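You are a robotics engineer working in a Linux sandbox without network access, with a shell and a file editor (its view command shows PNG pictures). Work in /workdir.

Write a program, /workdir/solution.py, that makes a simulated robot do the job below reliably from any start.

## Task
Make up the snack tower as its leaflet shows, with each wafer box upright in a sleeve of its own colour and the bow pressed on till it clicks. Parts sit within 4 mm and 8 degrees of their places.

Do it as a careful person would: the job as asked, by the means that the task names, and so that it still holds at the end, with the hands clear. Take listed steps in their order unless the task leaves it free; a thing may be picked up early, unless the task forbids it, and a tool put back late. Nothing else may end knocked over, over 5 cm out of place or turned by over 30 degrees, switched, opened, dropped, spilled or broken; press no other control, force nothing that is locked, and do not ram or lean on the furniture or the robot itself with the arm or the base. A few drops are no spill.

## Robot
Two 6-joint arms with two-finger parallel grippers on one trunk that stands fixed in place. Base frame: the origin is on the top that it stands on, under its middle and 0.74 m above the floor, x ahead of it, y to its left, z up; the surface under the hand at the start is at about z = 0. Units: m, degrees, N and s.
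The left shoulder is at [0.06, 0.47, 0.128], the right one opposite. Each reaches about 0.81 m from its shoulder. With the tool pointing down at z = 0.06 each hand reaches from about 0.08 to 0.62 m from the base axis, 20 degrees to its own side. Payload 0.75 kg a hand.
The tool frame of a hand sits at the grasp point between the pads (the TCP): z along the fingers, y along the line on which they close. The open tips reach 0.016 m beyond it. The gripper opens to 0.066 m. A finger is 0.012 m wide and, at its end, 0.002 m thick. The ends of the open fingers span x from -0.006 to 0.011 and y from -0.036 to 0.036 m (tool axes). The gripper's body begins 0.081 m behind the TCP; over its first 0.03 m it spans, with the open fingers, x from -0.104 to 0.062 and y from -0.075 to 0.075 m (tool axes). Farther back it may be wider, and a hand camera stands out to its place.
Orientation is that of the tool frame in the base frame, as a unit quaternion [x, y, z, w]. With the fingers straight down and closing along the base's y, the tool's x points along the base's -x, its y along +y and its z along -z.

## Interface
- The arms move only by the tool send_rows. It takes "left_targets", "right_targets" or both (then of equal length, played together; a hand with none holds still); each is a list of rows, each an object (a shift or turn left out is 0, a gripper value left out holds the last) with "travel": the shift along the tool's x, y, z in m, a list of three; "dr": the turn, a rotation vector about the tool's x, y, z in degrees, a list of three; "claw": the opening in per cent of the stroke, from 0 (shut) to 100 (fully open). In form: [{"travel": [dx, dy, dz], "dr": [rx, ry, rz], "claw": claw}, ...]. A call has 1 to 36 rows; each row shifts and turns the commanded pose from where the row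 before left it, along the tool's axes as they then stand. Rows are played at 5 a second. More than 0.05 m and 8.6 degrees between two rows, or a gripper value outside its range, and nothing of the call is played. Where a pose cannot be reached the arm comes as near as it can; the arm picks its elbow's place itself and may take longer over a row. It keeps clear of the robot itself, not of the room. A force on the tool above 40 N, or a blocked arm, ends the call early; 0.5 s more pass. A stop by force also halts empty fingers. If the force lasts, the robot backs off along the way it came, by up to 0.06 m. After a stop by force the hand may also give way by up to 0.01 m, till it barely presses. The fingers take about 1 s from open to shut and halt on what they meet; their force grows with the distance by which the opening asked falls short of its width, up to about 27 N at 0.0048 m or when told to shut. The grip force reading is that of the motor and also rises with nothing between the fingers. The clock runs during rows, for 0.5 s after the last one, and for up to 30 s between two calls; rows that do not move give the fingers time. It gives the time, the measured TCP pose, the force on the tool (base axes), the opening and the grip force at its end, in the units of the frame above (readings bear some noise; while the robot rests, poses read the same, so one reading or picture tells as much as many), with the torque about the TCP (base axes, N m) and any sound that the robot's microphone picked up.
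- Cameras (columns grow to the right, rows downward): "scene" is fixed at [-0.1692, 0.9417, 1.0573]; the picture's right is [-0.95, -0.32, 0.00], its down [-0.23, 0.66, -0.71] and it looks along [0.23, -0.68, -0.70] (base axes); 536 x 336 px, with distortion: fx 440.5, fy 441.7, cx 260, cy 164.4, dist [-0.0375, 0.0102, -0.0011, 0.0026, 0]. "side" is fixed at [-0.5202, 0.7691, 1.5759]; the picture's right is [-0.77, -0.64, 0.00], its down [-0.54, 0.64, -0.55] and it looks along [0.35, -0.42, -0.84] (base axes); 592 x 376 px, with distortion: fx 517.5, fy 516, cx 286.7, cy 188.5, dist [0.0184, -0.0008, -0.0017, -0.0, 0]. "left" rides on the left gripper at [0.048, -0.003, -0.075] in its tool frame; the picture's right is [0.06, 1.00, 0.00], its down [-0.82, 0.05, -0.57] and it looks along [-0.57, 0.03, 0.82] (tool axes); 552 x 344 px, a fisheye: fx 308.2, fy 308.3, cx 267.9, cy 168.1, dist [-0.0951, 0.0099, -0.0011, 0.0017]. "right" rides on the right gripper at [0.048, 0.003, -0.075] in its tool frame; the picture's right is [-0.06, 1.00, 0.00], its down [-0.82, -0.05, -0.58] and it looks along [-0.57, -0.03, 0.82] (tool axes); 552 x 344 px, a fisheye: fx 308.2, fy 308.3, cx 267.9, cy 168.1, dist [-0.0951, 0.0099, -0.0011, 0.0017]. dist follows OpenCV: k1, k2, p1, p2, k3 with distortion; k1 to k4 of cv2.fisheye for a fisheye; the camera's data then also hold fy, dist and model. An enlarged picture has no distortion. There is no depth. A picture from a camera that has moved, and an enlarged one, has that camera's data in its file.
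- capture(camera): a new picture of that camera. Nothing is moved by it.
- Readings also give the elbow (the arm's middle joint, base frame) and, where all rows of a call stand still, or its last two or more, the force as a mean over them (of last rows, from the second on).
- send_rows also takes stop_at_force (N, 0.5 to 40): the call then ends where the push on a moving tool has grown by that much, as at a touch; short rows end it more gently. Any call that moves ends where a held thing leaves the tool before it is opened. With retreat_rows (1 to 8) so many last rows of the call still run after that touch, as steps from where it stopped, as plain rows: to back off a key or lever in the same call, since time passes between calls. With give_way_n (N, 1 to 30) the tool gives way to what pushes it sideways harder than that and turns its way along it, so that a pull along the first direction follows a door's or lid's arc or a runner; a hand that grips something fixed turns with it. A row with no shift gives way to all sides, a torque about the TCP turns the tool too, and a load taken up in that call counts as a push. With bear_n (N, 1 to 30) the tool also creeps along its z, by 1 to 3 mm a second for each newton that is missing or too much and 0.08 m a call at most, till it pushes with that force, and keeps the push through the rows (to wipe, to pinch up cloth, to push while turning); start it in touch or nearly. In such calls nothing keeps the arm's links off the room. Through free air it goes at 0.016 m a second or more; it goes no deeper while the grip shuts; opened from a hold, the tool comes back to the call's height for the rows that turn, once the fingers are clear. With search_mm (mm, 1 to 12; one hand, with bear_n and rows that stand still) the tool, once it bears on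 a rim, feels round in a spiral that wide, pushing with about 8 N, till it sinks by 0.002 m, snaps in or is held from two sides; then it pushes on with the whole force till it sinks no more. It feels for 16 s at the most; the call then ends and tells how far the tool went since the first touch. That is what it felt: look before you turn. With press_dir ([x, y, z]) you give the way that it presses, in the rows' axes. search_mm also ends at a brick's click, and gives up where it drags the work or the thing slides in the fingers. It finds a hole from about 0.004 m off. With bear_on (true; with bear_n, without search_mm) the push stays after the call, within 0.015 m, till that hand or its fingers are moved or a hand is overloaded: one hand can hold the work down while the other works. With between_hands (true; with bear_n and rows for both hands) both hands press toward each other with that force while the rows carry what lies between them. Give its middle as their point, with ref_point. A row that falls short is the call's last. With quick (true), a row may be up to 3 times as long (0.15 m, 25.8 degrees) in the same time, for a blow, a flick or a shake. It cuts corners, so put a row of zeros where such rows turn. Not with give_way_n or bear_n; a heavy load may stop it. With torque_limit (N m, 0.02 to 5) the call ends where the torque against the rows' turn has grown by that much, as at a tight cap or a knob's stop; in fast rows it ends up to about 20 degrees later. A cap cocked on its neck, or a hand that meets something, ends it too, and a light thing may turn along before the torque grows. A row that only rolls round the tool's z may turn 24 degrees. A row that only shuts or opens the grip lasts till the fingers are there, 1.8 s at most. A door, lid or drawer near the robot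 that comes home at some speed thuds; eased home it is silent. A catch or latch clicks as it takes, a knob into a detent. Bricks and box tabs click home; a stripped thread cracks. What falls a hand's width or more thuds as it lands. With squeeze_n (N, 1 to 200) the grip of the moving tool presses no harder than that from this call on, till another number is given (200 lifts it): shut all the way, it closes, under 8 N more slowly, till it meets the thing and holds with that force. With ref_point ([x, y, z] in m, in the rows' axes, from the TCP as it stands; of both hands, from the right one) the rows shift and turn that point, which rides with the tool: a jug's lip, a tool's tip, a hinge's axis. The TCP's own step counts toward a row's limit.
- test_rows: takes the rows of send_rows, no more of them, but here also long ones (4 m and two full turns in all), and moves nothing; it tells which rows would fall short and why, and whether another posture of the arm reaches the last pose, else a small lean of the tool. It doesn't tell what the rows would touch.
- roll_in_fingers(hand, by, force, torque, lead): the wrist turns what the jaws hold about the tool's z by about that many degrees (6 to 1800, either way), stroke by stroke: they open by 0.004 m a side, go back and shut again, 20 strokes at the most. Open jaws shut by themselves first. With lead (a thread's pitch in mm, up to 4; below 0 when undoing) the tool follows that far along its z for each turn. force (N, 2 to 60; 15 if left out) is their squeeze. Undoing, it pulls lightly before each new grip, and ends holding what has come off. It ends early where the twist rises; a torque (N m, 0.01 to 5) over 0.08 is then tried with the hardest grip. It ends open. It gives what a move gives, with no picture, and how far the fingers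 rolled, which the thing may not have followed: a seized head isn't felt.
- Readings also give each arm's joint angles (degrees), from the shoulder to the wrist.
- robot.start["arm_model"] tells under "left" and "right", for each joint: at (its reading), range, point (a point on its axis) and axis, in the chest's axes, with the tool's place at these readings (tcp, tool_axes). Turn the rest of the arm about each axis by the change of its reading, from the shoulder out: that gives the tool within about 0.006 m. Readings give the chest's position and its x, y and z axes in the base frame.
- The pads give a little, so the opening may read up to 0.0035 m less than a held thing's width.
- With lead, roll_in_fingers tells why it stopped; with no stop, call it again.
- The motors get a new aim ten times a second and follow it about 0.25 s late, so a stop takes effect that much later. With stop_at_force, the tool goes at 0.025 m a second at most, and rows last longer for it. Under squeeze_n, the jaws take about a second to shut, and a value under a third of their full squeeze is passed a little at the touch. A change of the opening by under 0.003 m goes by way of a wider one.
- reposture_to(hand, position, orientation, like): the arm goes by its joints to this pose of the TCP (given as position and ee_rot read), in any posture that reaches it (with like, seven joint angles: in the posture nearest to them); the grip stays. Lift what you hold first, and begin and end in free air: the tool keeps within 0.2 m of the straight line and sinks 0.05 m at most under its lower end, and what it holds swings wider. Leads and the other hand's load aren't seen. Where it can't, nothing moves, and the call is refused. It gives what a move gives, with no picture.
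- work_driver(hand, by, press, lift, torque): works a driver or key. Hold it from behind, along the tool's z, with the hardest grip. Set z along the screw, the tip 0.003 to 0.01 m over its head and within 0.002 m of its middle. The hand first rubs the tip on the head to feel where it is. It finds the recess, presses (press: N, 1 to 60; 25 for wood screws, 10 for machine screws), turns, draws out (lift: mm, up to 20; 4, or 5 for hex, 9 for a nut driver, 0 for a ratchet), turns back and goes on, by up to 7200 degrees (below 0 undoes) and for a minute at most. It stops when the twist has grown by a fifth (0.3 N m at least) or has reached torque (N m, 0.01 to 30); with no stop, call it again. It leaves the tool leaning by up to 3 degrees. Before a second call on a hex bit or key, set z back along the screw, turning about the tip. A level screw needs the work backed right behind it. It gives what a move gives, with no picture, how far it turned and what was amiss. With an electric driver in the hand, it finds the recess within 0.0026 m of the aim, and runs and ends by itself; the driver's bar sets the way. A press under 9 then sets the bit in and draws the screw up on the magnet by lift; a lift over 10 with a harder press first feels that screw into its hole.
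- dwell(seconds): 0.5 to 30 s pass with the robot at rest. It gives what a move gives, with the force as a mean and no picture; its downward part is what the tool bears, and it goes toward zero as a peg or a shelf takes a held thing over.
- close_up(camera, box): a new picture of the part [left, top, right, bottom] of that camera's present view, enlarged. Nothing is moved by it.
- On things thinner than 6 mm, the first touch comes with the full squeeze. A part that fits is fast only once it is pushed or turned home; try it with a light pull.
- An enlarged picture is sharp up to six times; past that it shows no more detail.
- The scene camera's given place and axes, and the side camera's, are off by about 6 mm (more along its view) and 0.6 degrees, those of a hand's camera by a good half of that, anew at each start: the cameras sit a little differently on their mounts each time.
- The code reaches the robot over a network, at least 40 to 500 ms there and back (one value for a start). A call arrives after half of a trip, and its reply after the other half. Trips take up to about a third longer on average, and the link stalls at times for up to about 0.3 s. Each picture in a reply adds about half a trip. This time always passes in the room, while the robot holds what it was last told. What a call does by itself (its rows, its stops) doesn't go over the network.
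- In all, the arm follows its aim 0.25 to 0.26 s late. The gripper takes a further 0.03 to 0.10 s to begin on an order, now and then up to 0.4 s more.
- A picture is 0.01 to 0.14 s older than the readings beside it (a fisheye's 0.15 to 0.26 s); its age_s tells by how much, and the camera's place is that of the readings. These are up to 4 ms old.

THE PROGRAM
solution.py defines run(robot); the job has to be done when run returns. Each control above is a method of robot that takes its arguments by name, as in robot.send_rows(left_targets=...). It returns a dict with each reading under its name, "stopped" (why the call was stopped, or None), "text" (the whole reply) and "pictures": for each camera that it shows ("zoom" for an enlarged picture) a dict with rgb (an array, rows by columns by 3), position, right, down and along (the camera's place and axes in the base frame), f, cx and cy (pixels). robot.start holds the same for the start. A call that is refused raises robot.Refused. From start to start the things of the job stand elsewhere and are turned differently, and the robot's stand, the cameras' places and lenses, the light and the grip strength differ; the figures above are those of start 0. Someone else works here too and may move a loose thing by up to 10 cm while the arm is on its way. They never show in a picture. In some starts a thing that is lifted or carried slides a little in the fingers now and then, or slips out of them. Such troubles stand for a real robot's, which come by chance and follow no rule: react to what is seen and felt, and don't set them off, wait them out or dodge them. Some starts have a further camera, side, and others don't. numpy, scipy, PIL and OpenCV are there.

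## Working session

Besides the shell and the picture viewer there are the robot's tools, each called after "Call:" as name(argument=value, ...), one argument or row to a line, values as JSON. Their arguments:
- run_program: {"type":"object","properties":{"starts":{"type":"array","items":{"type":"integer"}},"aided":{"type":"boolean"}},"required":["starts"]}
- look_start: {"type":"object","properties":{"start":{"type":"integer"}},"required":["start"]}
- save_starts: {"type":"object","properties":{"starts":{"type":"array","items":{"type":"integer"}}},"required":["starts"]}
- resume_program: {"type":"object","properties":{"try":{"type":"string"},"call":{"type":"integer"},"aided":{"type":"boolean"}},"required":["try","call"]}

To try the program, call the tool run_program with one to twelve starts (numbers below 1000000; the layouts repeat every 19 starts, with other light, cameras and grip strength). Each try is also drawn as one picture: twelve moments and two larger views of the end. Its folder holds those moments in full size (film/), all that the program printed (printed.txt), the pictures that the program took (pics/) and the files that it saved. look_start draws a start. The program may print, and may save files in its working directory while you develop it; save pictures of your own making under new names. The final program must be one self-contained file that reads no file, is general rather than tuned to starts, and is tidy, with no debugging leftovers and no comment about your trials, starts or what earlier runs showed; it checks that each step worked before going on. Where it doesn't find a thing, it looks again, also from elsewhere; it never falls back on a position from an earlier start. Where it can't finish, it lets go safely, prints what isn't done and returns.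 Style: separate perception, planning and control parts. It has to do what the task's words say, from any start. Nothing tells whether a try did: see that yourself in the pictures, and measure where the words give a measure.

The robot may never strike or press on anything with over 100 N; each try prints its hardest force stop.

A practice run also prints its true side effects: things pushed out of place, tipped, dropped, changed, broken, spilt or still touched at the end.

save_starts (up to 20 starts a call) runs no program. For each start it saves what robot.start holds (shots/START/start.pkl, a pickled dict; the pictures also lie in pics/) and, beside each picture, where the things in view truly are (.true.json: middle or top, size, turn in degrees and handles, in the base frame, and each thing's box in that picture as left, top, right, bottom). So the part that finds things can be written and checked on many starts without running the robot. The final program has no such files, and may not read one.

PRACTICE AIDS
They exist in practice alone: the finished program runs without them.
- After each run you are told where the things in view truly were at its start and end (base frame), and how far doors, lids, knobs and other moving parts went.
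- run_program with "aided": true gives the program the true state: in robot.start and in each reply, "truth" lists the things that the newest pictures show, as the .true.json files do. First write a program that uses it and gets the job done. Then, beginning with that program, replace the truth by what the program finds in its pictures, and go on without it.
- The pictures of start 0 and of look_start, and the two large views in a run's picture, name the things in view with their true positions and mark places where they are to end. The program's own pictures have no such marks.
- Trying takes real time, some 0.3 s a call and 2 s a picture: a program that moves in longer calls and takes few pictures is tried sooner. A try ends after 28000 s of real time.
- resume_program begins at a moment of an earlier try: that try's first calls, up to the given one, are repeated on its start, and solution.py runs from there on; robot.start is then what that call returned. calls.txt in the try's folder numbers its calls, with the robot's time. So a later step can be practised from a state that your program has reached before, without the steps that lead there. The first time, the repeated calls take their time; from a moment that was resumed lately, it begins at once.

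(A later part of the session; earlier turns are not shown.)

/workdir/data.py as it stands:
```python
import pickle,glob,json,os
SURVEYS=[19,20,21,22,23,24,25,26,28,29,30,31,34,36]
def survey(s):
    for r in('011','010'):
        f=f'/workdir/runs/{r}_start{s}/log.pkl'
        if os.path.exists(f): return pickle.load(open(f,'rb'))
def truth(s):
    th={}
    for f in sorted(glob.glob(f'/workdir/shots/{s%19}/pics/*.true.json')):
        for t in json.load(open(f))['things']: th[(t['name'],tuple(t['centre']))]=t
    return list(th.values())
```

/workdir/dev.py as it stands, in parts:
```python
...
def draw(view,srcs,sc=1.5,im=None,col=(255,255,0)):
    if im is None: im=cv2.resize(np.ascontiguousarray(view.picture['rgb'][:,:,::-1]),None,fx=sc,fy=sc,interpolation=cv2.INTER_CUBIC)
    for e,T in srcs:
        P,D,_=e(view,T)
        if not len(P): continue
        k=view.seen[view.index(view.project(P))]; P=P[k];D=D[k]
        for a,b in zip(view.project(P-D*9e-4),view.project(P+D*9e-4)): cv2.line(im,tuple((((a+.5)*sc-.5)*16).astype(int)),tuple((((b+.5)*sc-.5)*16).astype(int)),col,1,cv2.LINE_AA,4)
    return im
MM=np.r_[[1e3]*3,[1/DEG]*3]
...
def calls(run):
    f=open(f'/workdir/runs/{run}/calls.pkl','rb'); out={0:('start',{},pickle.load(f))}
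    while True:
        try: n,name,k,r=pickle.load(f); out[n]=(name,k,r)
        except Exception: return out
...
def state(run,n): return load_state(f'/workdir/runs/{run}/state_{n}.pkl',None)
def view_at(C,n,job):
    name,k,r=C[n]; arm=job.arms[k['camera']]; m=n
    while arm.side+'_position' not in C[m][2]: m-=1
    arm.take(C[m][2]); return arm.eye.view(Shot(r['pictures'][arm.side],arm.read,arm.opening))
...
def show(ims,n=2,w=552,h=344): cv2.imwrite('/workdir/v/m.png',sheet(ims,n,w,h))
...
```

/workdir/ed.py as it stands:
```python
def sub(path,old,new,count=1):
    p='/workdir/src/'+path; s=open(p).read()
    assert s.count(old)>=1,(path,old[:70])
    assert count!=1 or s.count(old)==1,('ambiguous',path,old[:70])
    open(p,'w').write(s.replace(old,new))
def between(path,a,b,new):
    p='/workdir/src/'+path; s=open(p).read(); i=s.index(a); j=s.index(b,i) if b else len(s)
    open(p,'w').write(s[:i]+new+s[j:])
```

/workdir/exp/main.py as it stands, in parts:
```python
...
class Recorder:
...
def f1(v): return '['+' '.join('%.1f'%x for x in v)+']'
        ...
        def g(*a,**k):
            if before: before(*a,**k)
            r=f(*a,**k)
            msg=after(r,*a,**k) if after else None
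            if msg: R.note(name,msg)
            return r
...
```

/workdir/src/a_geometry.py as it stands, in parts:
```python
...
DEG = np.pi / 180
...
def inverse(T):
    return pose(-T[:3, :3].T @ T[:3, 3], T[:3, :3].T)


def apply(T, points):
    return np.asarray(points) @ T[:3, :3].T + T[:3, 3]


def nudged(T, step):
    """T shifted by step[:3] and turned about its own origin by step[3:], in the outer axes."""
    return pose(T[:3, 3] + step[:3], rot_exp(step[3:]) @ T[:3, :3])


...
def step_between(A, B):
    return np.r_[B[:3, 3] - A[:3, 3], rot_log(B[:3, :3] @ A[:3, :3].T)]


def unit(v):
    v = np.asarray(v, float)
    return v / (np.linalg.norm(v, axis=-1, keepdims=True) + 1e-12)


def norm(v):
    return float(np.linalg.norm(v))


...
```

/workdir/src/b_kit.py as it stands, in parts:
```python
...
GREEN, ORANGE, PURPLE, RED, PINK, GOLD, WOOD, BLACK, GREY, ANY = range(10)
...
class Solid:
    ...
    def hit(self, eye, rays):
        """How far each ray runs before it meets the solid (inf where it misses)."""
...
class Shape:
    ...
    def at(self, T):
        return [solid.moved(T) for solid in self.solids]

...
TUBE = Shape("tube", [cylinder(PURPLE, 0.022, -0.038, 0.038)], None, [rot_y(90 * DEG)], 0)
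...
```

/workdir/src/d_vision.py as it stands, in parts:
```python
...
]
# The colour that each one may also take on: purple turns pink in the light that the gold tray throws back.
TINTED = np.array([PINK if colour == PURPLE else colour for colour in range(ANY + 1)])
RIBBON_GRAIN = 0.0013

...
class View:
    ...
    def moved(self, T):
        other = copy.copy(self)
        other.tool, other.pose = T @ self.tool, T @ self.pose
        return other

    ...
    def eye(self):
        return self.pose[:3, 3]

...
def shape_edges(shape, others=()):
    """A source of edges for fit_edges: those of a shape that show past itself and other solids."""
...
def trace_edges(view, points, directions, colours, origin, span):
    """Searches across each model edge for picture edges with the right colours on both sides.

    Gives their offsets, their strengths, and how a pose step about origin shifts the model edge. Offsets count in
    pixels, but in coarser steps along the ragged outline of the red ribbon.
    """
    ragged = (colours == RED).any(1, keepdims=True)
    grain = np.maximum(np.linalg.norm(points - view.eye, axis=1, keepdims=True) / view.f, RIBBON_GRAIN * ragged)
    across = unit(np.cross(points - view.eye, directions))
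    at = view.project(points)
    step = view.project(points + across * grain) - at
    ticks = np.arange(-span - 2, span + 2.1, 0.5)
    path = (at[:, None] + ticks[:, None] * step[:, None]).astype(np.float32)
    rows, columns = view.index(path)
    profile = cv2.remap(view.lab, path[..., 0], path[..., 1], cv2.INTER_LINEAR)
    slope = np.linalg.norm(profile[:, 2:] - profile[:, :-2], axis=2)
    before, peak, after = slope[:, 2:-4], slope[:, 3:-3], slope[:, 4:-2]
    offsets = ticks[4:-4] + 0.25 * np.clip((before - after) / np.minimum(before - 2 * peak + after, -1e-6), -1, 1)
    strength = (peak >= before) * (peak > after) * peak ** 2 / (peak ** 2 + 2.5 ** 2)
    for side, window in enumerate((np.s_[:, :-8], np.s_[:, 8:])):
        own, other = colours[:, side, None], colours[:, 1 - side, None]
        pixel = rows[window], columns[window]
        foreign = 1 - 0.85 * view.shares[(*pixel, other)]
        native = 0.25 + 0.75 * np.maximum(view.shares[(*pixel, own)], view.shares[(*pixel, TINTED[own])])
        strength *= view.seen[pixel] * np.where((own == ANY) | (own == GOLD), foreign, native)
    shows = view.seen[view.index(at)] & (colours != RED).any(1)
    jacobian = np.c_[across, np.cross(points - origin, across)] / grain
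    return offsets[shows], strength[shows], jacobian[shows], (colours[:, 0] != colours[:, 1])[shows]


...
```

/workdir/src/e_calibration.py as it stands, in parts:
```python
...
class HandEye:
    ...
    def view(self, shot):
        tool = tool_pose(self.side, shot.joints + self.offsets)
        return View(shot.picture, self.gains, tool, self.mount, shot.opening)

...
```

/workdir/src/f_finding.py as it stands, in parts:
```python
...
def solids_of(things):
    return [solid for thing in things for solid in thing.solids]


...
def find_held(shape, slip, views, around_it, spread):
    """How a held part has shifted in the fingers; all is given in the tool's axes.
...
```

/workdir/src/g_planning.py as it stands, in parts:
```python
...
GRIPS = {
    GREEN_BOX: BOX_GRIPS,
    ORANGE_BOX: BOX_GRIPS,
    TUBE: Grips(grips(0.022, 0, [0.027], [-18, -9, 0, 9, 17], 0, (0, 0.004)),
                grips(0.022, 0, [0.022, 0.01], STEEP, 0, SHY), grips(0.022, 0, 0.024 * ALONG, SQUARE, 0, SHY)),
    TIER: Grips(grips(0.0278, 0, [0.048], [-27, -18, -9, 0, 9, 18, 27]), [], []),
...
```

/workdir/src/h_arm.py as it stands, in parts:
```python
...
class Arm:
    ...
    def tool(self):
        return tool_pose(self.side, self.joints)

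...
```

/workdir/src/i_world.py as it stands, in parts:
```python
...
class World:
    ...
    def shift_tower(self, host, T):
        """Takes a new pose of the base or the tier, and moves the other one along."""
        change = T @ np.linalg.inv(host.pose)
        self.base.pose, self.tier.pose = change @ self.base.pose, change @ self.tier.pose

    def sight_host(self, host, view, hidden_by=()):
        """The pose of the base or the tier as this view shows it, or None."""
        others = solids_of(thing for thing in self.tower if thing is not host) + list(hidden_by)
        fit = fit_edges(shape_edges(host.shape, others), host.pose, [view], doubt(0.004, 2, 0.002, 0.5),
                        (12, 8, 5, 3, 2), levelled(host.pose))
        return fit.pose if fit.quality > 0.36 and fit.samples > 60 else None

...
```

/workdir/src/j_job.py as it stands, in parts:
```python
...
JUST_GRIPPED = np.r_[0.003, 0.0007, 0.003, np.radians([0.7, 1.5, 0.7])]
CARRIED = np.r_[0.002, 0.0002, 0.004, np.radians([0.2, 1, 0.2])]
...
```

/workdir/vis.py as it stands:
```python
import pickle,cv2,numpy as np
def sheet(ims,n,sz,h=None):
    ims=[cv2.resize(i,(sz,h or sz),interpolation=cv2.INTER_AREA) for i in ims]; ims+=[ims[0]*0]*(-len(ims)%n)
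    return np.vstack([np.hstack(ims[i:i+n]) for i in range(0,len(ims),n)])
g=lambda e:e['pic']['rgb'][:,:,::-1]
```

```bash
cd /workdir; cat src/j_job.py; cat t1.py
```

```text
# ======================================================================
# Control: the steps of the job
# ======================================================================

# Poses from which the left camera first looks over its half of the table: x, y, z, yaw and tilt. The right mirrors them.
FIRST_LOOKS = [(0.22, 0.17, 0.28, -75, 5), (0.14, 0.14, 0.3, 150, 15), (0.38, 0.14, 0.3, 60, 15), (0.08, 0.2, 0.3, 30, 15),
               (0.08, 0.26, 0.3, 0, 30), (0.14, 0.38, 0.3, -90, 0), (0.44, 0.38, 0.3, -90, 15), (0.44, 0.38, 0.3, 150, 30)]
# Views of the tower base for calibration: elevation, azimuth off the shoulder's direction, and roll.
CALIBRATION = [(70, 0, 80), (62, -55, 0), (55, 0, 0), (62, 55, 0), (70, 0, -80), (76, 0, -150)]
SQUEEZE = {GREEN_BOX: 12, ORANGE_BOX: 12, TUBE: 12, TIER: 20, BOW: 15}
# Sideways shifts for the successive tries at a seat.
TRIES = 0.0012 * np.array([(0, 0, 0)] * 4 + [(1, 0, 0), (-1, 0, 0), (0, 1, 0), (0, -1, 0)] + [(0, 0, 0)] * 2)
PATIENCE = 4
JUST_GRIPPED = np.r_[0.003, 0.0007, 0.003, np.radians([0.7, 1.5, 0.7])]
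CARRIED = np.r_[0.002, 0.0002, 0.004, np.radians([0.2, 1, 0.2])]


class Load:
    """A part in the fingers: its shape in the tool's axes as planned, and how it has shifted from there."""

    def __init__(self, move, tool):
        self.kind, self.origin, self.planned = move.thing.shape, move.start, move.grip
        self.shape = self.kind.moved(inverse(move.grip.tool))
        step = step_between(np.eye(4), inverse(tool) @ move.start @ move.grip.tool)
        self.slip = nudged(np.eye(4), step * [1, 0, 1, 0, 1, 0])

    @property
    def grip(self):
        return replace(self.planned, tool=self.planned.tool @ inverse(self.slip))

    @property
    def points(self):
        return apply(self.slip, np.concatenate([self.shape.corners, self.shape.points]))

    @property
    def foot(self):
        return apply(inverse(self.grip.tool), UP * self.kind.bottom)

    def thing(self, tool):
        return Thing(self.kind, tool @ inverse(self.grip.tool))


def holds(arm, grip):
    return -0.006 < arm.opening - grip.width < 0.004


class Job:
    def __init__(self, robot):
        self.world = World()
        sounds = set()
        self.arms = {side: Arm(robot, side, sounds) for side in SIDES}
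        self.parked, self.random = set(), np.random.default_rng(0)
        self.unsure, self.leads = self.world.unsure, np.empty((0, 3))

    # ---- Moving about

    def other(self, arm):
        return next(other for other in self.arms.values() if other is not arm)

    def room(self, arm):
        other = self.other(arm)
        carried = other.load.thing(other.tool).solids if other.load else []
        return Room(solids_of(self.world.things) + self.unsure + other.solids + carried)

    def go(self, arm, goal):
        """Takes the arm to a tool pose by a free way; a hand that is down among things first rises out of them."""
        room, load = self.room(arm), arm.load.points if arm.load else None
        self.parked.discard(arm.side)
        if room.clearance(arm.side, arm.joints, arm.opening, load) < -0.002 and arm.tool[2, 3] < 0.24:
            arm.rise(0.04)
        path = route(arm.side, arm.joints, goal, room, arm.opening, load)
        if path is None:
            raise Trouble(f"the {arm.side} arm finds no free way")
        arm.follow(path)

    def park(self, arm):
        if arm.side not in self.parked:
            self.go(arm, pose([0.25, 0.45 * SIDES[arm.side], 0.3], pointing_down()))
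            self.parked.add(arm.side)

    def clear_hands(self):
        """Sets down what is still held, and brings both hands open to their resting places."""
        for arm in sorted(self.arms.values(), key=lambda arm: arm.load is not None):
            if arm.load and holds(arm, arm.load.grip):
                self.set_aside(arm)
            arm.load = None
            self.park(arm)
            arm.synchronise(arm.read)
            arm.set_fingers(STROKE)

    def shots_from(self, arm, poses):
        """A shot from each of the poses that the arm can get to."""
        shots = []
        for T in poses:
            q = joints_for(arm.side, T)
            if within_limits(q) and self.room(arm).clearance(arm.side, q, arm.opening) > 0.015:
                self.go(arm, T)
                shots.append(arm.shoot())
        return shots

    def views_of(self, arm, groups, distances, elevations):
        """Moves the arm's camera round some groups of points, and yields a view from each of up to four places."""
        arm.set_fingers(STROKE)
        eyes = []
        for _ in range(4):
            T = viewpoint(arm.eye, arm.joints, groups, self.room(arm), distances, elevations, eyes)
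            if T is None:
                raise Trouble(f"the {arm.side} camera finds no place to look from")
            self.go(arm, T)
            eyes.append(apply(T, arm.eye.mount[:3, 3]))
            yield arm.look()

    # ---- Looking over the table

    def look_over_table(self):
        """Finds the tower and the loose parts; where some are missing, it looks once more from other places."""
        self.clear_hands()
        self.unsure = self.world.unsure
        try:
            views = self.survey() if self.world.board else self.first_survey()
            self.world.take_stock(views)
            self.leads = self.world.leads(views)
            if any(map(self.world.missing, GRIPS)):
                views = views[::2] + self.survey()
                self.world.take_stock(views)
                self.leads = self.world.leads(views)
        finally:
            self.unsure = [] if self.world.board else self.world.unsure

    def first_survey(self):
        """Calibrates both arms on the tower base, and gives views of the whole table."""
        near, wide = {}, {}
        for side, arm in self.arms.items():
            mirror, wander = SIDES[side], self.random.normal(size=5) * [0.01, 0.01, 0, 4, 2]
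            first, *rest = [pose([x, y * mirror, z], pointing_down(yaw * mirror * DEG, tilt * DEG))
                            for x, y, z, yaw, tilt in FIRST_LOOKS + wander]
            self.go(arm, first)
            near[side] = [arm.shoot()]
            arm.eye.gains = white_balance([near[side][0].picture])
            target = search_base(arm.eye.view(near[side][0]))[:3, 3] + UP * 0.03
            facing = heading(target - shoulder(side))
            near[side] += self.shots_from(arm, [
                sighting_pose(arm.eye.mount, target, 0.29, elevation, facing + azimuth * mirror, roll * mirror)
                for elevation, azimuth, roll in np.radians(CALIBRATION)])
            wide[side] = self.shots_from(arm, rest)
            self.park(arm)
        base = calibrate({side: arm.eye for side, arm in self.arms.items()}, near)
        views = [arm.eye.view(shot) for side, arm in self.arms.items() for shot in near[side][::2] + wide[side]]
        self.world.base.pose = peg_turn(base, nearest_views(views, base[:3, 3] + UP * POST_TOP))
        return views

    def survey(self):
        """Views that cover the table anew, above all the tower and the places where parts are or may be."""
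        table = grid(np.arange(-0.1, 0.61, 0.04), np.arange(-0.52, 0.53, 0.04), [0.02])
        marked = np.array([*self.leads, *(thing.middle for thing in self.world.tower + self.world.loose)])
        points, need = np.concatenate([table, marked]), np.r_[np.ones(len(table)), np.full(len(marked), 12.0)]
        need[len(table):len(table) + len(self.leads)] = 60
        views = []
        for side, arm in self.arms.items():
            own = need * np.where(points[:, 1] * SIDES[side] > -0.1, 1, 0.1)
            views.append(arm.look())
            for _ in range(8):
                T, shown = outlook(arm.eye, arm.joints, points, own, self.room(arm), self.random)
                views += map(arm.eye.view, self.shots_from(arm, [] if T is None else [T]))
                own, need = own * (1 - 0.6 * shown), need * (1 - 0.4 * shown)
            self.park(arm)
        return views

    def inspect(self, thing):
        """Looks at a lying part from close by, for its exact pose and for which end is up."""
        arm = min(self.arms.values(), key=lambda arm: norm(thing.middle - shoulder(arm.side)))
        self.park(self.other(arm))
        top = apply(thing.pose, thing.shape.points)
        views, balance = [], 0.0
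        for view in self.views_of(arm, [top[top[:, 2] > thing.middle[2]] + UP * 0.012], (0.17, 0.21, 0.25), (50, 65)):
            views.append(view)
            if len(views) > 1:
                seen = confirm(thing, views, self.world.things)
                if seen is None:
                    raise Trouble(f"the {thing.shape.name} does not show where it was")
                thing.pose, balance = seen.pose, 1.0 if thing.shape is BOW else print_balance(seen, views)
                if abs(balance) > 0.25:
                    break
        thing.pose, thing.inspected = thing.pose @ pose(R=rot_x(np.pi * (balance < 0))), True

    # ---- Taking and putting down

    def take(self, arm, move):
        """Checks from above that the thing is still there, grips it and lifts it. False if it needs a new plan."""
        thing, grip = move.thing, move.grip
        self.park(self.other(arm))
        self.go(arm, raised(arm.side, move.start @ grip.tool, (move.start @ grip.tool)[2, 3] + 0.05))
        arm.set_fingers(grip.opening)
        seen = confirm(replace(thing, pose=move.start), [arm.look()], [t for t in self.world.things if t is not thing])
        if seen is None:
            raise Trouble(f"the {thing.shape.name} does not show where it was")
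        change, thing.pose, move.start = step_between(move.start, seen.pose), seen.pose, seen.pose
        if norm(change[:3]) > 0.01 or norm(change[3:]) > 15 * DEG:
            return False
        goal = seen.pose @ grip.tool
        arm.settle(shifted(goal, UP * 0.028), PAD, 0.002)
        if arm.lower(goal[2, 3], 0.012) > 0.006:
            arm.rise(0.04)
            raise Trouble(f"the fingers were held up above the {thing.shape.name}")
        arm.settle(goal, PAD, 0.0015, tries=2)
        arm.set_fingers(0, squeeze_n=SQUEEZE[thing.shape])
        if not holds(arm, grip):
            self.let_go(arm, grip)
            raise Trouble(f"the fingers did not close on the {thing.shape.name}")
        self.world.loose.remove(thing)
        arm.load = Load(move, arm.tool)
        arm.rise(0.03)
        self.gauge(arm, arm.look(), JUST_GRIPPED)
        return True

    def let_go(self, arm, grip):
        arm.load = None
        arm.set_fingers(max(grip.release, arm.opening + 0.008))
        arm.rise(0.045)

    def gauge(self, arm, view, spread=CARRIED):
        """Measures with the arm's own camera how the part sits in its fingers."""
        load, inward = arm.load, inverse(view.tool)
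        if not holds(arm, load.grip):
            raise Trouble(f"the {load.kind.name} slipped out of the fingers")
        around_it = [solid.moved(inward) for solid in solids_of(self.world.things)]
        fit = find_held(load.shape, load.slip, [view.moved(inward)], around_it, spread)
        if fit.quality < 0.25:
            raise Trouble(f"the {load.kind.name} does not show in the fingers")
        load.slip = fit.pose

    def put_down(self, arm, place, careful=True):
        """Sets the held part on the ground at a pose."""
        load = arm.load
        self.go(arm, shifted(place @ load.grip.tool, UP * 0.025))
        if careful:
            self.gauge(arm, arm.look())
        tool = place @ load.grip.tool
        arm.settle(shifted(tool, UP * 0.012), tolerance=0.002)
        arm.lower(tool[2, 3], 0.004, beyond=0.002 if careful else 0.008)
        self.let_go(arm, load.grip)
        self.world.loose.append(Thing(load.kind, place, inspected=True))

    def set_aside(self, arm):
        """Puts a part that could not be fitted back where it was, or down on a free spot."""
        load, world = arm.load, self.world
        place = plan_setting_down(arm.side, load.thing(arm.tool), load.grip, load.origin, world.things, world.ground)
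        self.put_down(arm, load.origin if place is None else place, careful=False)

    # ---- Fitting a part to the tower

    def sight(self, arm, seat):
        """Measures the held part and its host: with the arm's own camera where that shows both."""
        view = arm.look()
        held = arm.load.thing(arm.tool)
        seen = None if seat.shape in (TIER, BOW) else self.world.sight_host(seat.host, view, held.solids)
        if seen is not None:
            self.world.shift_tower(seat.host, seen)
        self.gauge(arm, view)
        if seen is None:
            self.sight_from_side(arm, seat)

    def sight_from_side(self, arm, seat):
        """Measures the held part against its host with the other arm's camera, from two sides."""
        load, host, views, inward = arm.load, seat.host, [], inverse(arm.tool)
        held, foot = load.thing(arm.tool), load.foot
        points = apply(held.pose, held.shape.corners)
        groups = [points[points[:, 2] < points[:, 2].min() + 0.026], apply(host.pose, host.shape.points[::2])]
        for view in self.views_of(self.other(arm), groups, (0.17, 0.21, 0.25, 0.29), (18, 28, 38)):
            seen = self.world.sight_host(host, view, held.solids + arm.solids)
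            if seen is not None:
                views.append(view.moved(inward @ host.pose @ inverse(seen)))
            if len(views) == 2:
                break
        around_it = [solid.moved(inward) for solid in solids_of(self.world.tower)]
        fit = find_held(load.shape, load.slip, views, around_it, doubt(0.003, 2))
        if fit.quality < 0.3:
            raise Trouble(f"the {host.shape.name} and the {load.kind.name} do not show from the side")
        load.slip = fit.pose
        miss = load.foot - foot
        load.slip = shifted(load.slip, -miss)
        self.world.shift_tower(host, shifted(host.pose, -arm.tool[:3, :3] @ miss))

    def insert(self, arm, seat, local):
        """Lowers the held part into its seat; a part that is held up is lifted, measured again and tried anew."""
        load, height = arm.load, seat.depth + HOVER

        def seating():
            return seat.host.pose @ local @ load.grip.tool

        if seat.shape not in (TIER, BOW):
            self.go(arm, raised(arm.side, seating(), self.world.tower_top + 0.015 + load.foot[2]))
            self.sight(arm, seat)
        self.go(arm, shifted(seating(), UP * (height + 0.004)))
        for shift in TRIES:
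            self.sight(arm, seat)
            tool, before = shifted(seating(), shift), arm.tool
            arm.settle(shifted(tool, UP * height), load.foot)
            if norm((apply(before, load.foot) - apply(tool, load.foot))[:2]) > 0.007:
                continue
            left = arm.lower(tool[2, 3], 0.004, beyond=0.002)
            if seat.shape is BOW:
                if arm.clicked or (left < 0.0075 and self.press(arm, tool[2, 3])):
                    return
            elif left < 0.006:
                self.gauge(arm, arm.look())
                if arm.tool[2, 3] - seating()[2, 3] < 0.006:
                    return
            arm.rise(seating()[2, 3] + height + 0.002 - arm.tool[2, 3])
        raise Trouble(f"the {seat.shape.name} does not go into its place")

    def press(self, arm, height):
        """Presses the held part down ever harder, and tells whether it clicked."""
        arm.lower(height, 0.003, beyond=0.018, lag=0.018)
        arm.relax()
        return arm.clicked

    def check_seated(self, arm, seat, local):
        view, world = arm.look(), self.world
        if seat.shape is not TIER:
            world.follow_host(seat.host, view, seat.shape.at(seat.pose))
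        fit = fit_edges(shape_edges(seat.shape, solids_of(world.tower)), seat.host.pose @ local, [view], doubt(0.003, 3))
        if fit.quality < 0.3 or not world.accept(seat, fit.pose):
            raise Trouble(f"the {seat.shape.name} does not sit in its place")

    def carry_out(self, move, seat):
        arm = self.arms[move.side]
        if not self.take(arm, move):
            return
        if seat is None:
            self.put_down(arm, move.goal)
            return
        local = inverse(seat.host.pose) @ move.goal
        self.insert(arm, seat, local)
        seat.filled = seat.shape is BOW
        self.let_go(arm, move.grip)
        self.park(self.other(arm))
        if not seat.filled:
            self.check_seated(arm, seat, local)

    # ---- Deciding what to do next

    def next_move(self, seats):
        """The next move toward filling these seats, and the seat if that move ends in one."""
        world = self.world
        parts = [thing for thing in world.loose if any(seat.shape is thing.shape for seat in seats)]
        places = {shape: [seat.pose for seat in seats if seat.shape is shape] for shape in GRIPS}
        rises = seats[0].rises
        for least in (0.0, -0.003):
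            moves = [plan_fitting([thing], places[thing.shape], rises, world.things, least) for thing in parts]
            if any(moves):
                move = min(filter(None, moves), key=lambda move: move.cost)
                return move, min(seats, key=lambda seat: norm((seat.pose - move.goal)[:3, 3]))
            for thing in parts:
                if thing.lying and not thing.inspected:
                    self.inspect(thing)
                move = plan_standing(thing, places[thing.shape], rises, world.things, world.ground, least)
                if thing.lying and not move:
                    move = plan_laying(thing, world.things, world.ground, least)
                if move:
                    return move, None
        raise Trouble(f"no way is found to bring a {seats[0].shape.name} to its place")

    def run(self, stale=True):
        """Works through the leaflet's steps, and looks over the table anew whenever one goes wrong."""
        troubles, most = 0, 0
        while troubles < PATIENCE and self.world.open_seats:
            try:
                if stale:
                    self.look_over_table()
                    stale = False
                else:
                    self.carry_out(*self.next_move(self.world.open_seats))
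            except Trouble as trouble:
                print(f"Looking again: {trouble}.")
                troubles, stale = troubles + 1, True
            if len(self.world.placed) > most:
                troubles, most = 0, len(self.world.placed)
        self.clear_hands()
exec(open('dev.py').read())
job=state('016_start44',68)
for t in job.world.loose:
    if t.lying: print(f1(t.middle*1e3),heading(t.pose[:,2])/DEG,[ (x['yaw'],x['tilt']) for x in truth(44) if norm(x['centre']-t.middle)<.02])
F=pickle.load(open('found.pkl','rb')) if 0 else None
# tube gauge
for run,st,ns,sl in (('016_start42',337,(348,350,352,361),[-0.5,-0.1,0.9,-0.8,-0.2,0]),('016_start50',325,(336,338,340,349),[-1.2,0,-1.4,0,0,0]),('016_start56',369,(380,382,384,393),[-.7,0,-2.7,0,-.5,0]),('016_start56',443,(453,455,457,470),[.5,0,-1.3,0,-.4,0])):
    C=calls(run); job=state(run,st); w=job.world
    for h in('base','tier'):
        T=getattr(w,h).pose; u,_,vt=np.linalg.svd(T[:3,:3]); T[:3,:3]=u@vt
    lean={337:0,325:0,369:9,443:9}[st]; g=[g for g in GRIPS[TUBE].fitting if abs(np.arctan2(g.tool[2,0],-g.tool[2,2])/DEG-lean)<1][0]
    S=TUBE.moved(inverse(g.tool)); slip=nudged(np.eye(4),np.array(sl)/MM)
    for n in ns:
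        v=view_at(C,n,job); inw=inverse(v.tool)
        if n!=ns[0]:
            s=w.sight_host(w.tier,v,S.at(v.tool@slip))
            if s is not None: w.shift_tower(w.tier,s)
        f=find_held(S,slip,[v.moved(inw)],[s.moved(inw) for s in solids_of(w.things)],JUST_GRIPPED if n==ns[0] else CARRIED); slip=f.pose
        print(run,n,'q%.2f n%d'%(f.quality,f.samples),f1(step_between(np.eye(4),slip)*MM),'foot',f1(apply(slip@inverse(g.tool),[0,0,-.038])*1e3))
```

```bash
cd /workdir; export OMP_NUM_THREADS=1 OPENBLAS_NUM_THREADS=1; cat > t1.py <<'EOF'
exec(open('dev.py').read())
def he(mode):
    def held_edges(shape, around_it):
        cols=(shape.colour, TINTED[shape.colour]) if mode else (shape.colour,)
        alike = [replace(solid, half=solid.half + 0.004, wall=0.0) for solid in around_it if solid.colour in cols]
        hiding = [replace(solid, half=solid.half + 0.002) for solid in around_it if solid.colour == RED]
        def edges(view, T):
            points, directions, colours = shape_edges(shape, hiding)(view, T)
            backed = np.isfinite([solid.hit(view.eye, unit(points - view.eye)) for solid in alike]).any(0)
            keep = ~(backed & (colours == shape.colour).any(1) & (colours == ANY).any(1))
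            return points[keep], directions[keep], colours[keep]
        return edges
    return held_edges
ims=[]
for mode in (0,1):
  held_edges=he(mode)
  for run,st,ns,sl in (('016_start42',337,(348,350,352,361),[-0.5,-0.1,0.9,-0.8,-0.2,0]),('016_start50',325,(336,338,340,349),[-1.2,0,-1.4,0,0,0]),('016_start56',369,(380,382,384,393),[-.7,0,-2.7,0,-.5,0]),('016_start56',443,(453,455,457,470),[.5,0,-1.3,0,-.4,0])):
    C=calls(run); job=state(run,st); w=job.world
    for h in('base','tier'):
        T=getattr(w,h).pose; u,_,vt=np.linalg.svd(T[:3,:3]); T[:3,:3]=u@vt
    lean={337:0,325:0,369:9,443:9}[st]; g=[g for g in GRIPS[TUBE].fitting if abs(np.arctan2(g.tool[2,0],-g.tool[2,2])/DEG-lean)<1][0]
    S=TUBE.moved(inverse(g.tool)); slip=nudged(np.eye(4),np.array(sl)/MM)
    for n in ns:
        v=view_at(C,n,job); inw=inverse(v.tool)
        if n==ns[0]: w.loose.remove(min(w.loose,key=lambda t:norm((t.middle-v.tool[:3,3])[:2])))
        if n!=ns[0]:
            s=w.sight_host(w.tier,v,S.at(v.tool@slip))
            if s is not None: w.shift_tower(w.tier,s)
        ar=[s.moved(inw) for s in solids_of(w.things)]
        f=find_held(S,slip,[v.moved(inw)],ar,JUST_GRIPPED if n==ns[0] else CARRIED); slip=f.pose
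        print(mode,run,n,'q%.2f n%d'%(f.quality,f.samples),f1(step_between(np.eye(4),slip)*MM),'foot',f1(apply(slip@inverse(g.tool),[0,0,-.038])*1e3))
        if mode==0 and st in(337,369): ims.append(draw(v.moved(inw),[(held_edges(S,ar),slip)],2)[150:600,250:850])
show(ims,4,450,337)
EOF
python3 t1.py
```

```text
0 016_start42 348 q0.59 n29 [-0.3 -0.2 0.6 -0.9 -0.3 -0.0] foot [3.3 0.9 71.6]
0 016_start42 350 q0.71 n30 [-1.8 -0.2 2.4 -0.8 0.5 -0.0] foot [2.8 0.8 73.3]
0 016_start42 352 q0.39 n25 [-1.3 -0.3 1.9 -0.8 0.9 -0.0] foot [3.8 0.8 72.8]
0 016_start42 361 q0.78 n5 [-1.0 -0.2 2.0 -0.8 0.9 -0.0] foot [4.2 0.8 72.9]
0 016_start50 336 q0.50 n30 [-4.4 0.3 -0.3 -1.0 1.8 0.1] foot [1.9 1.6 70.6]
0 016_start50 338 q0.54 n31 [-4.9 0.3 0.9 -1.1 2.3 0.1] foot [1.9 1.6 71.6]
0 016_start50 340 q0.31 n25 [-5.7 0.4 2.1 -1.3 2.2 0.1] foot [0.9 2.0 72.9]
0 016_start50 349 q0.48 n7 [-4.8 0.1 0.6 -1.3 1.9 0.0] foot [1.5 1.7 71.4]
0 016_start56 380 q0.43 n32 [-2.6 0.2 -0.3 1.0 1.5 0.2] foot [-7.0 -1.0 70.0]
0 016_start56 382 q0.43 n31 [-2.4 0.3 -0.9 1.1 1.8 0.2] foot [-6.4 -1.1 69.5]
0 016_start56 384 q0.28 n31 [-2.2 0.2 -1.1 1.2 2.1 0.2] foot [-5.8 -1.2 69.3]
0 016_start56 393 q0.50 n31 [-2.1 0.2 -1.2 1.2 2.3 0.2] foot [-5.4 -1.3 69.2]
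0 016_start56 453 q0.43 n32 [-1.9 -0.4 1.0 -0.4 1.0 -0.1] foot [-6.9 0.1 71.3]
0 016_start56 455 q0.45 n32 [-3.1 -0.5 2.0 -0.3 1.7 -0.1] foot [-7.2 -0.1 72.4]
0 016_start56 457 q0.34 n32 [-3.1 -0.3 2.2 -0.6 2.2 -0.1] foot [-6.5 0.4 72.6]
0 016_start56 470 q0.39 n32 [-5.0 -0.3 4.5 -0.6 3.7 -0.1] foot [-6.6 0.5 75.0]
1 016_start42 348 q0.59 n29 [-0.3 -0.2 0.6 -0.9 -0.3 -0.0] foot [3.3 0.9 71.6]
1 016_start42 350 q0.71 n28 [-1.8 -0.2 2.4 -0.8 0.6 -0.0] foot [2.9 0.8 73.4]
1 016_start42 352 q0.65 n7 [-1.4 -0.2 2.1 -0.9 1.0 -0.0] foot [3.8 0.8 73.0]
1 016_start42 361 q0.78 n5 [-0.9 -0.2 2.0 -0.9 1.0 0.0] foot [4.3 0.9 72.9]
1 016_start50 336 q0.50 n30 [-4.4 0.3 -0.3 -1.0 1.8 0.1] foot [1.9 1.6 70.6]
1 016_start50 338 q0.54 n31 [-4.9 0.3 0.9 -1.1 2.3 0.1] foot [1.9 1.6 71.6]
1 016_start50 340 q0.30 n12 [-5.6 0.2 1.8 -1.1 1.9 0.0] foot [0.7 1.6 72.6]
1 016_start50 349 q0.59 n6 [-4.8 -0.0 0.5 -1.1 1.7 0.0] foot [1.3 1.3 71.3]
1 016_start56 380 q0.43 n32 [-2.6 0.2 -0.3 1.0 1.5 0.2] foot [-7.0 -1.0 70.0]
1 016_start56 382 q0.43 n31 [-2.4 0.3 -0.9 1.1 1.8 0.2] foot [-6.4 -1.1 69.5]
1 016_start56 384 q0.66 n6 [-2.4 0.3 -0.9 1.1 1.8 0.2] foot [-6.3 -1.1 69.4]
1 016_start56 393 q0.74 n5 [-2.4 0.3 -0.8 1.1 1.9 0.2] foot [-6.2 -1.1 69.5]
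1 016_start56 453 q0.43 n32 [-1.9 -0.4 1.0 -0.4 1.0 -0.1] foot [-6.9 0.1 71.3]
1 016_start56 455 q0.45 n32 [-3.1 -0.5 2.0 -0.3 1.7 -0.1] foot [-7.2 -0.1 72.4]
1 016_start56 457 q0.64 n6 [-3.3 -0.5 2.5 -0.3 1.8 -0.1] foot [-7.3 -0.1 72.8]
1 016_start56 470 q0.78 n6 [-7.0 -0.5 7.2 -0.3 10.3 -0.1] foot [-0.5 -0.1 77.4]
```

View /workdir/v/m.png

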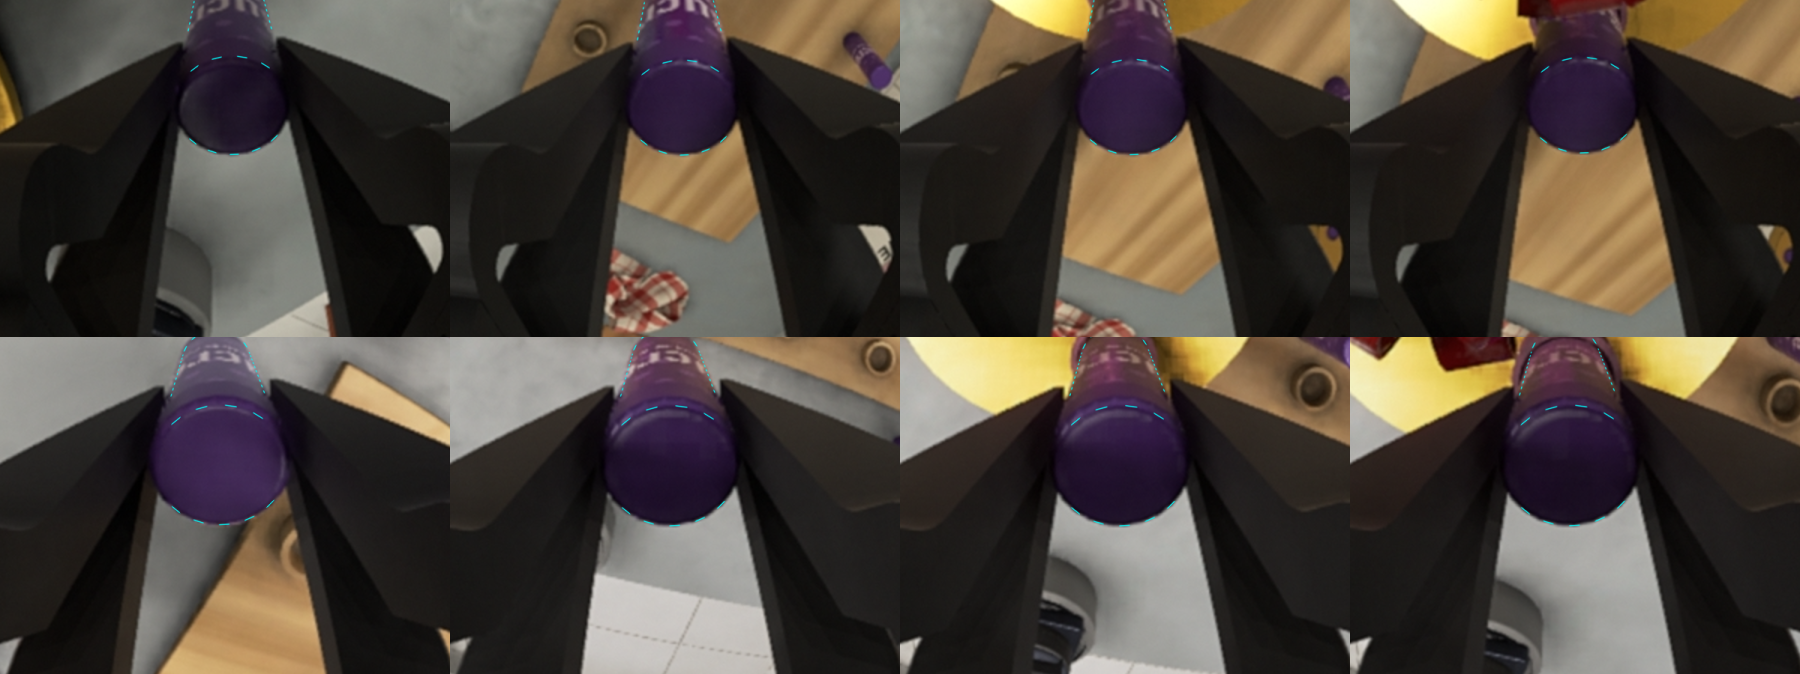

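```bash
cd /workdir; export OMP_NUM_THREADS=1 OPENBLAS_NUM_THREADS=1; python3 - <<'EOF'
exec(open('dev.py').read())
print([ (t['name'],t.get('size')) for t in truth(44) if 'tube' in t['name']][:1])
C=calls('016_start56')
ims=[]
for n in (380,382,384,393):
    im=C[n][2]['pictures'][C[n][1]['camera']]['rgb'][:,:,::-1]
    im=np.uint8(255*(im/255.)**0.7)
    ims.append(cv2.resize(im[10:230,190:370],None,fx=2.5,fy=2.5,interpolation=cv2.INTER_CUBIC))
show(ims,4,450,550)
EOF
```

```text
[('sweet tube', [0.022, 0.022, 0.076])]
```

View /workdir/v/m.png

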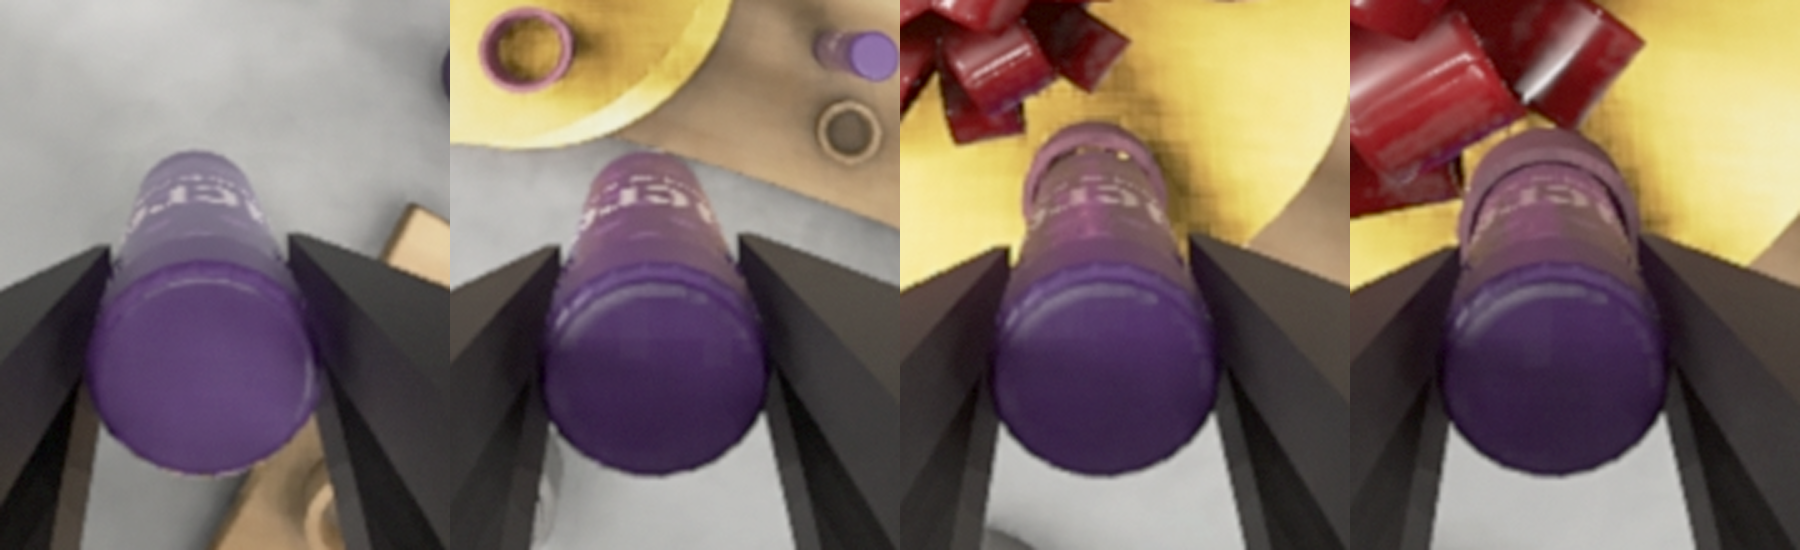

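```bash
cd /workdir; export OMP_NUM_THREADS=1 OPENBLAS_NUM_THREADS=1; python3 - <<'EOF'
from ed import *
sub('src/d_vision.py','''# The colour that each one may also take on: purple turns pink in the light that the gold tray throws back.
TINTED = np.array([PINK if colour == PURPLE else colour for colour in range(ANY + 1)])
''','''# How much an edge counts where the colour beside it is off; the glossy tubes mirror what is around them.
OFF_COLOUR = np.where(np.arange(ANY + 1) == PURPLE, 0.6, 0.25)
''')
sub('src/d_vision.py','''native = 0.25 + 0.75 * np.maximum(view.shares[(*pixel, own)], view.shares[(*pixel, TINTED[own])])''','''native = OFF_COLOUR[own] + (1 - OFF_COLOUR[own]) * view.shares[(*pixel, own)]''')
sub('src/f_finding.py','''    alike = [replace(solid, half=solid.half + 0.004, wall=0.0) for solid in around_it
             if solid.colour in (shape.colour, TINTED[shape.colour])]
    hiding = [replace(solid, half=solid.half + 0.002) for solid in around_it if solid.colour == RED]
''','''    alike = [replace(solid, half=solid.half + 0.004, wall=0.0) for solid in around_it if solid.colour == shape.colour]
    hiding = [replace(solid, half=solid.half + 0.002 * (solid.colour == RED)) for solid in around_it
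              if shape.colour == PURPLE and solid.colour in (RED, PINK)]
''')
EOF
sed -i 's/^for mode in (0,1):/for mode in (0,):/; s/^  held_edges=he(mode)/  pass/' t1.py; python3 t1.py
```

```text
0 016_start42 348 q0.59 n29 [-0.3 -0.2 0.6 -0.9 -0.3 -0.0] foot [3.3 0.9 71.6]
0 016_start42 350 q0.71 n28 [-1.8 -0.2 2.4 -0.8 0.6 -0.0] foot [2.9 0.8 73.4]
0 016_start42 352 q0.65 n7 [-1.4 -0.2 2.1 -0.9 1.0 -0.0] foot [3.8 0.8 73.0]
0 016_start42 361 q0.78 n5 [-0.9 -0.2 2.0 -0.9 1.0 0.0] foot [4.3 0.9 72.9]
0 016_start50 336 q0.50 n30 [-4.4 0.3 -0.3 -1.0 1.8 0.1] foot [1.9 1.6 70.6]
0 016_start50 338 q0.54 n31 [-4.9 0.3 0.9 -1.1 2.3 0.1] foot [1.9 1.6 71.6]
0 016_start50 340 q0.30 n12 [-5.6 0.2 1.8 -1.1 1.9 0.0] foot [0.7 1.6 72.6]
0 016_start50 349 q0.59 n6 [-4.8 -0.0 0.5 -1.1 1.7 0.0] foot [1.3 1.3 71.3]
0 016_start56 380 q0.43 n32 [-2.6 0.2 -0.3 1.0 1.5 0.2] foot [-7.0 -1.0 70.0]
0 016_start56 382 q0.43 n31 [-2.4 0.3 -0.9 1.1 1.8 0.2] foot [-6.4 -1.1 69.5]
0 016_start56 384 q0.66 n6 [-2.4 0.3 -0.9 1.1 1.8 0.2] foot [-6.3 -1.1 69.4]
0 016_start56 393 q0.74 n5 [-2.4 0.3 -0.8 1.1 1.9 0.2] foot [-6.2 -1.1 69.5]
0 016_start56 453 q0.43 n32 [-1.9 -0.4 1.0 -0.4 1.0 -0.1] foot [-6.9 0.1 71.3]
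0 016_start56 455 q0.45 n32 [-3.1 -0.5 2.0 -0.3 1.7 -0.1] foot [-7.2 -0.1 72.4]
0 016_start56 457 q0.64 n6 [-3.3 -0.5 2.5 -0.3 1.8 -0.1] foot [-7.3 -0.1 72.8]
0 016_start56 470 q0.78 n6 [-7.0 -0.5 7.2 -0.3 10.3 -0.1] foot [-0.5 -0.1 77.4]Traceback (most recent call last):
  File "<stdin>", line 2, in <module>
  File "/workdir/ed.py", line 2, in sub
    p='/workdir/src/'+path; s=open(p).read()
                              ~~~~^^^
FileNotFoundError: [Errno 2] No such file or directory: '/workdir/src/src/d_vision.py'
```

```bash
cd /workdir; export OMP_NUM_THREADS=1 OPENBLAS_NUM_THREADS=1; cat ed.py; python3 - <<'EOF'
from ed import *
sub('d_vision.py','''# The colour that each one may also take on: purple turns pink in the light that the gold tray throws back.
TINTED = np.array([PINK if colour == PURPLE else colour for colour in range(ANY + 1)])
''','''# How much an edge counts where the colour beside it is off; the glossy tubes mirror what is around them.
OFF_COLOUR = np.where(np.arange(ANY + 1) == PURPLE, 0.6, 0.25)
''')
sub('d_vision.py','''native = 0.25 + 0.75 * np.maximum(view.shares[(*pixel, own)], view.shares[(*pixel, TINTED[own])])''','''native = OFF_COLOUR[own] + (1 - OFF_COLOUR[own]) * view.shares[(*pixel, own)]''')
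sub('f_finding.py','''    alike = [replace(solid, half=solid.half + 0.004, wall=0.0) for solid in around_it
             if solid.colour in (shape.colour, TINTED[shape.colour])]
    hiding = [replace(solid, half=solid.half + 0.002) for solid in around_it if solid.colour == RED]
''','''    alike = [replace(solid, half=solid.half + 0.004, wall=0.0) for solid in around_it if solid.colour == shape.colour]
    hiding = [replace(solid, half=solid.half + 0.002 * (solid.colour == RED)) for solid in around_it
              if shape.colour == PURPLE and solid.colour in (RED, PINK)]
''')
EOF
python3 t1.py
```

```text
def sub(path,old,new,count=1):
    p='/workdir/src/'+path; s=open(p).read()
    assert s.count(old)>=1,(path,old[:70])
    assert count!=1 or s.count(old)==1,('ambiguous',path,old[:70])
    open(p,'w').write(s.replace(old,new))
def between(path,a,b,new):
    p='/workdir/src/'+path; s=open(p).read(); i=s.index(a); j=s.index(b,i) if b else len(s)
    open(p,'w').write(s[:i]+new+s[j:])
0 016_start42 348 q0.66 n29 [-0.3 -0.2 0.6 -0.9 -0.3 -0.0] foot [3.3 0.9 71.6]
0 016_start42 350 q0.65 n30 [-1.8 -0.2 2.4 -0.9 0.5 -0.0] foot [2.8 0.9 73.3]
0 016_start42 352 q0.48 n25 [-1.3 -0.3 1.9 -0.9 0.8 -0.0] foot [3.7 0.8 72.8]
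0 016_start42 361 q0.78 n5 [-1.0 -0.2 2.0 -0.9 0.8 -0.0] foot [4.1 0.9 73.0]
0 016_start50 336 q0.60 n29 [-2.7 -0.4 -1.9 -1.6 0.8 -0.0] foot [2.3 1.6 69.0]
0 016_start50 338 q0.72 n29 [-2.5 -0.4 -2.3 -1.6 0.9 -0.0] foot [2.6 1.6 68.6]
0 016_start50 340 q0.53 n23 [-1.9 -0.5 -2.9 -1.7 1.7 -0.0] foot [4.2 1.6 67.9]
0 016_start50 349 q0.82 n6 [-2.2 -0.5 -2.5 -1.7 1.8 -0.0] foot [4.0 1.6 68.3]
0 016_start56 380 q0.51 n31 [-2.6 0.2 -0.4 1.0 1.5 0.2] foot [-6.9 -1.0 69.9]
0 016_start56 382 q0.47 n31 [-2.4 0.3 -0.8 1.1 1.9 0.2] foot [-6.3 -1.1 69.5]
0 016_start56 384 q0.41 n31 [-2.1 0.2 -1.2 1.2 2.1 0.2] foot [-5.8 -1.2 69.2]
0 016_start56 393 q0.48 n24 [-1.9 0.3 -1.4 1.2 2.9 0.2] foot [-4.4 -1.2 69.0]
0 016_start56 453 q0.60 n30 [0.8 -0.0 -2.2 -0.3 -0.5 -0.1] foot [-6.0 0.4 68.0]
0 016_start56 455 q0.58 n31 [0.1 -0.1 -1.7 -0.3 -0.1 -0.0] foot [-6.1 0.2 68.5]
0 016_start56 457 q0.42 n30 [0.9 -0.1 -2.4 -0.4 -0.2 -0.1] foot [-5.6 0.4 67.7]
0 016_start56 470 q0.54 n18 [1.6 -0.3 -3.1 -0.2 1.5 -0.1] foot [-2.7 -0.1 67.3]
```

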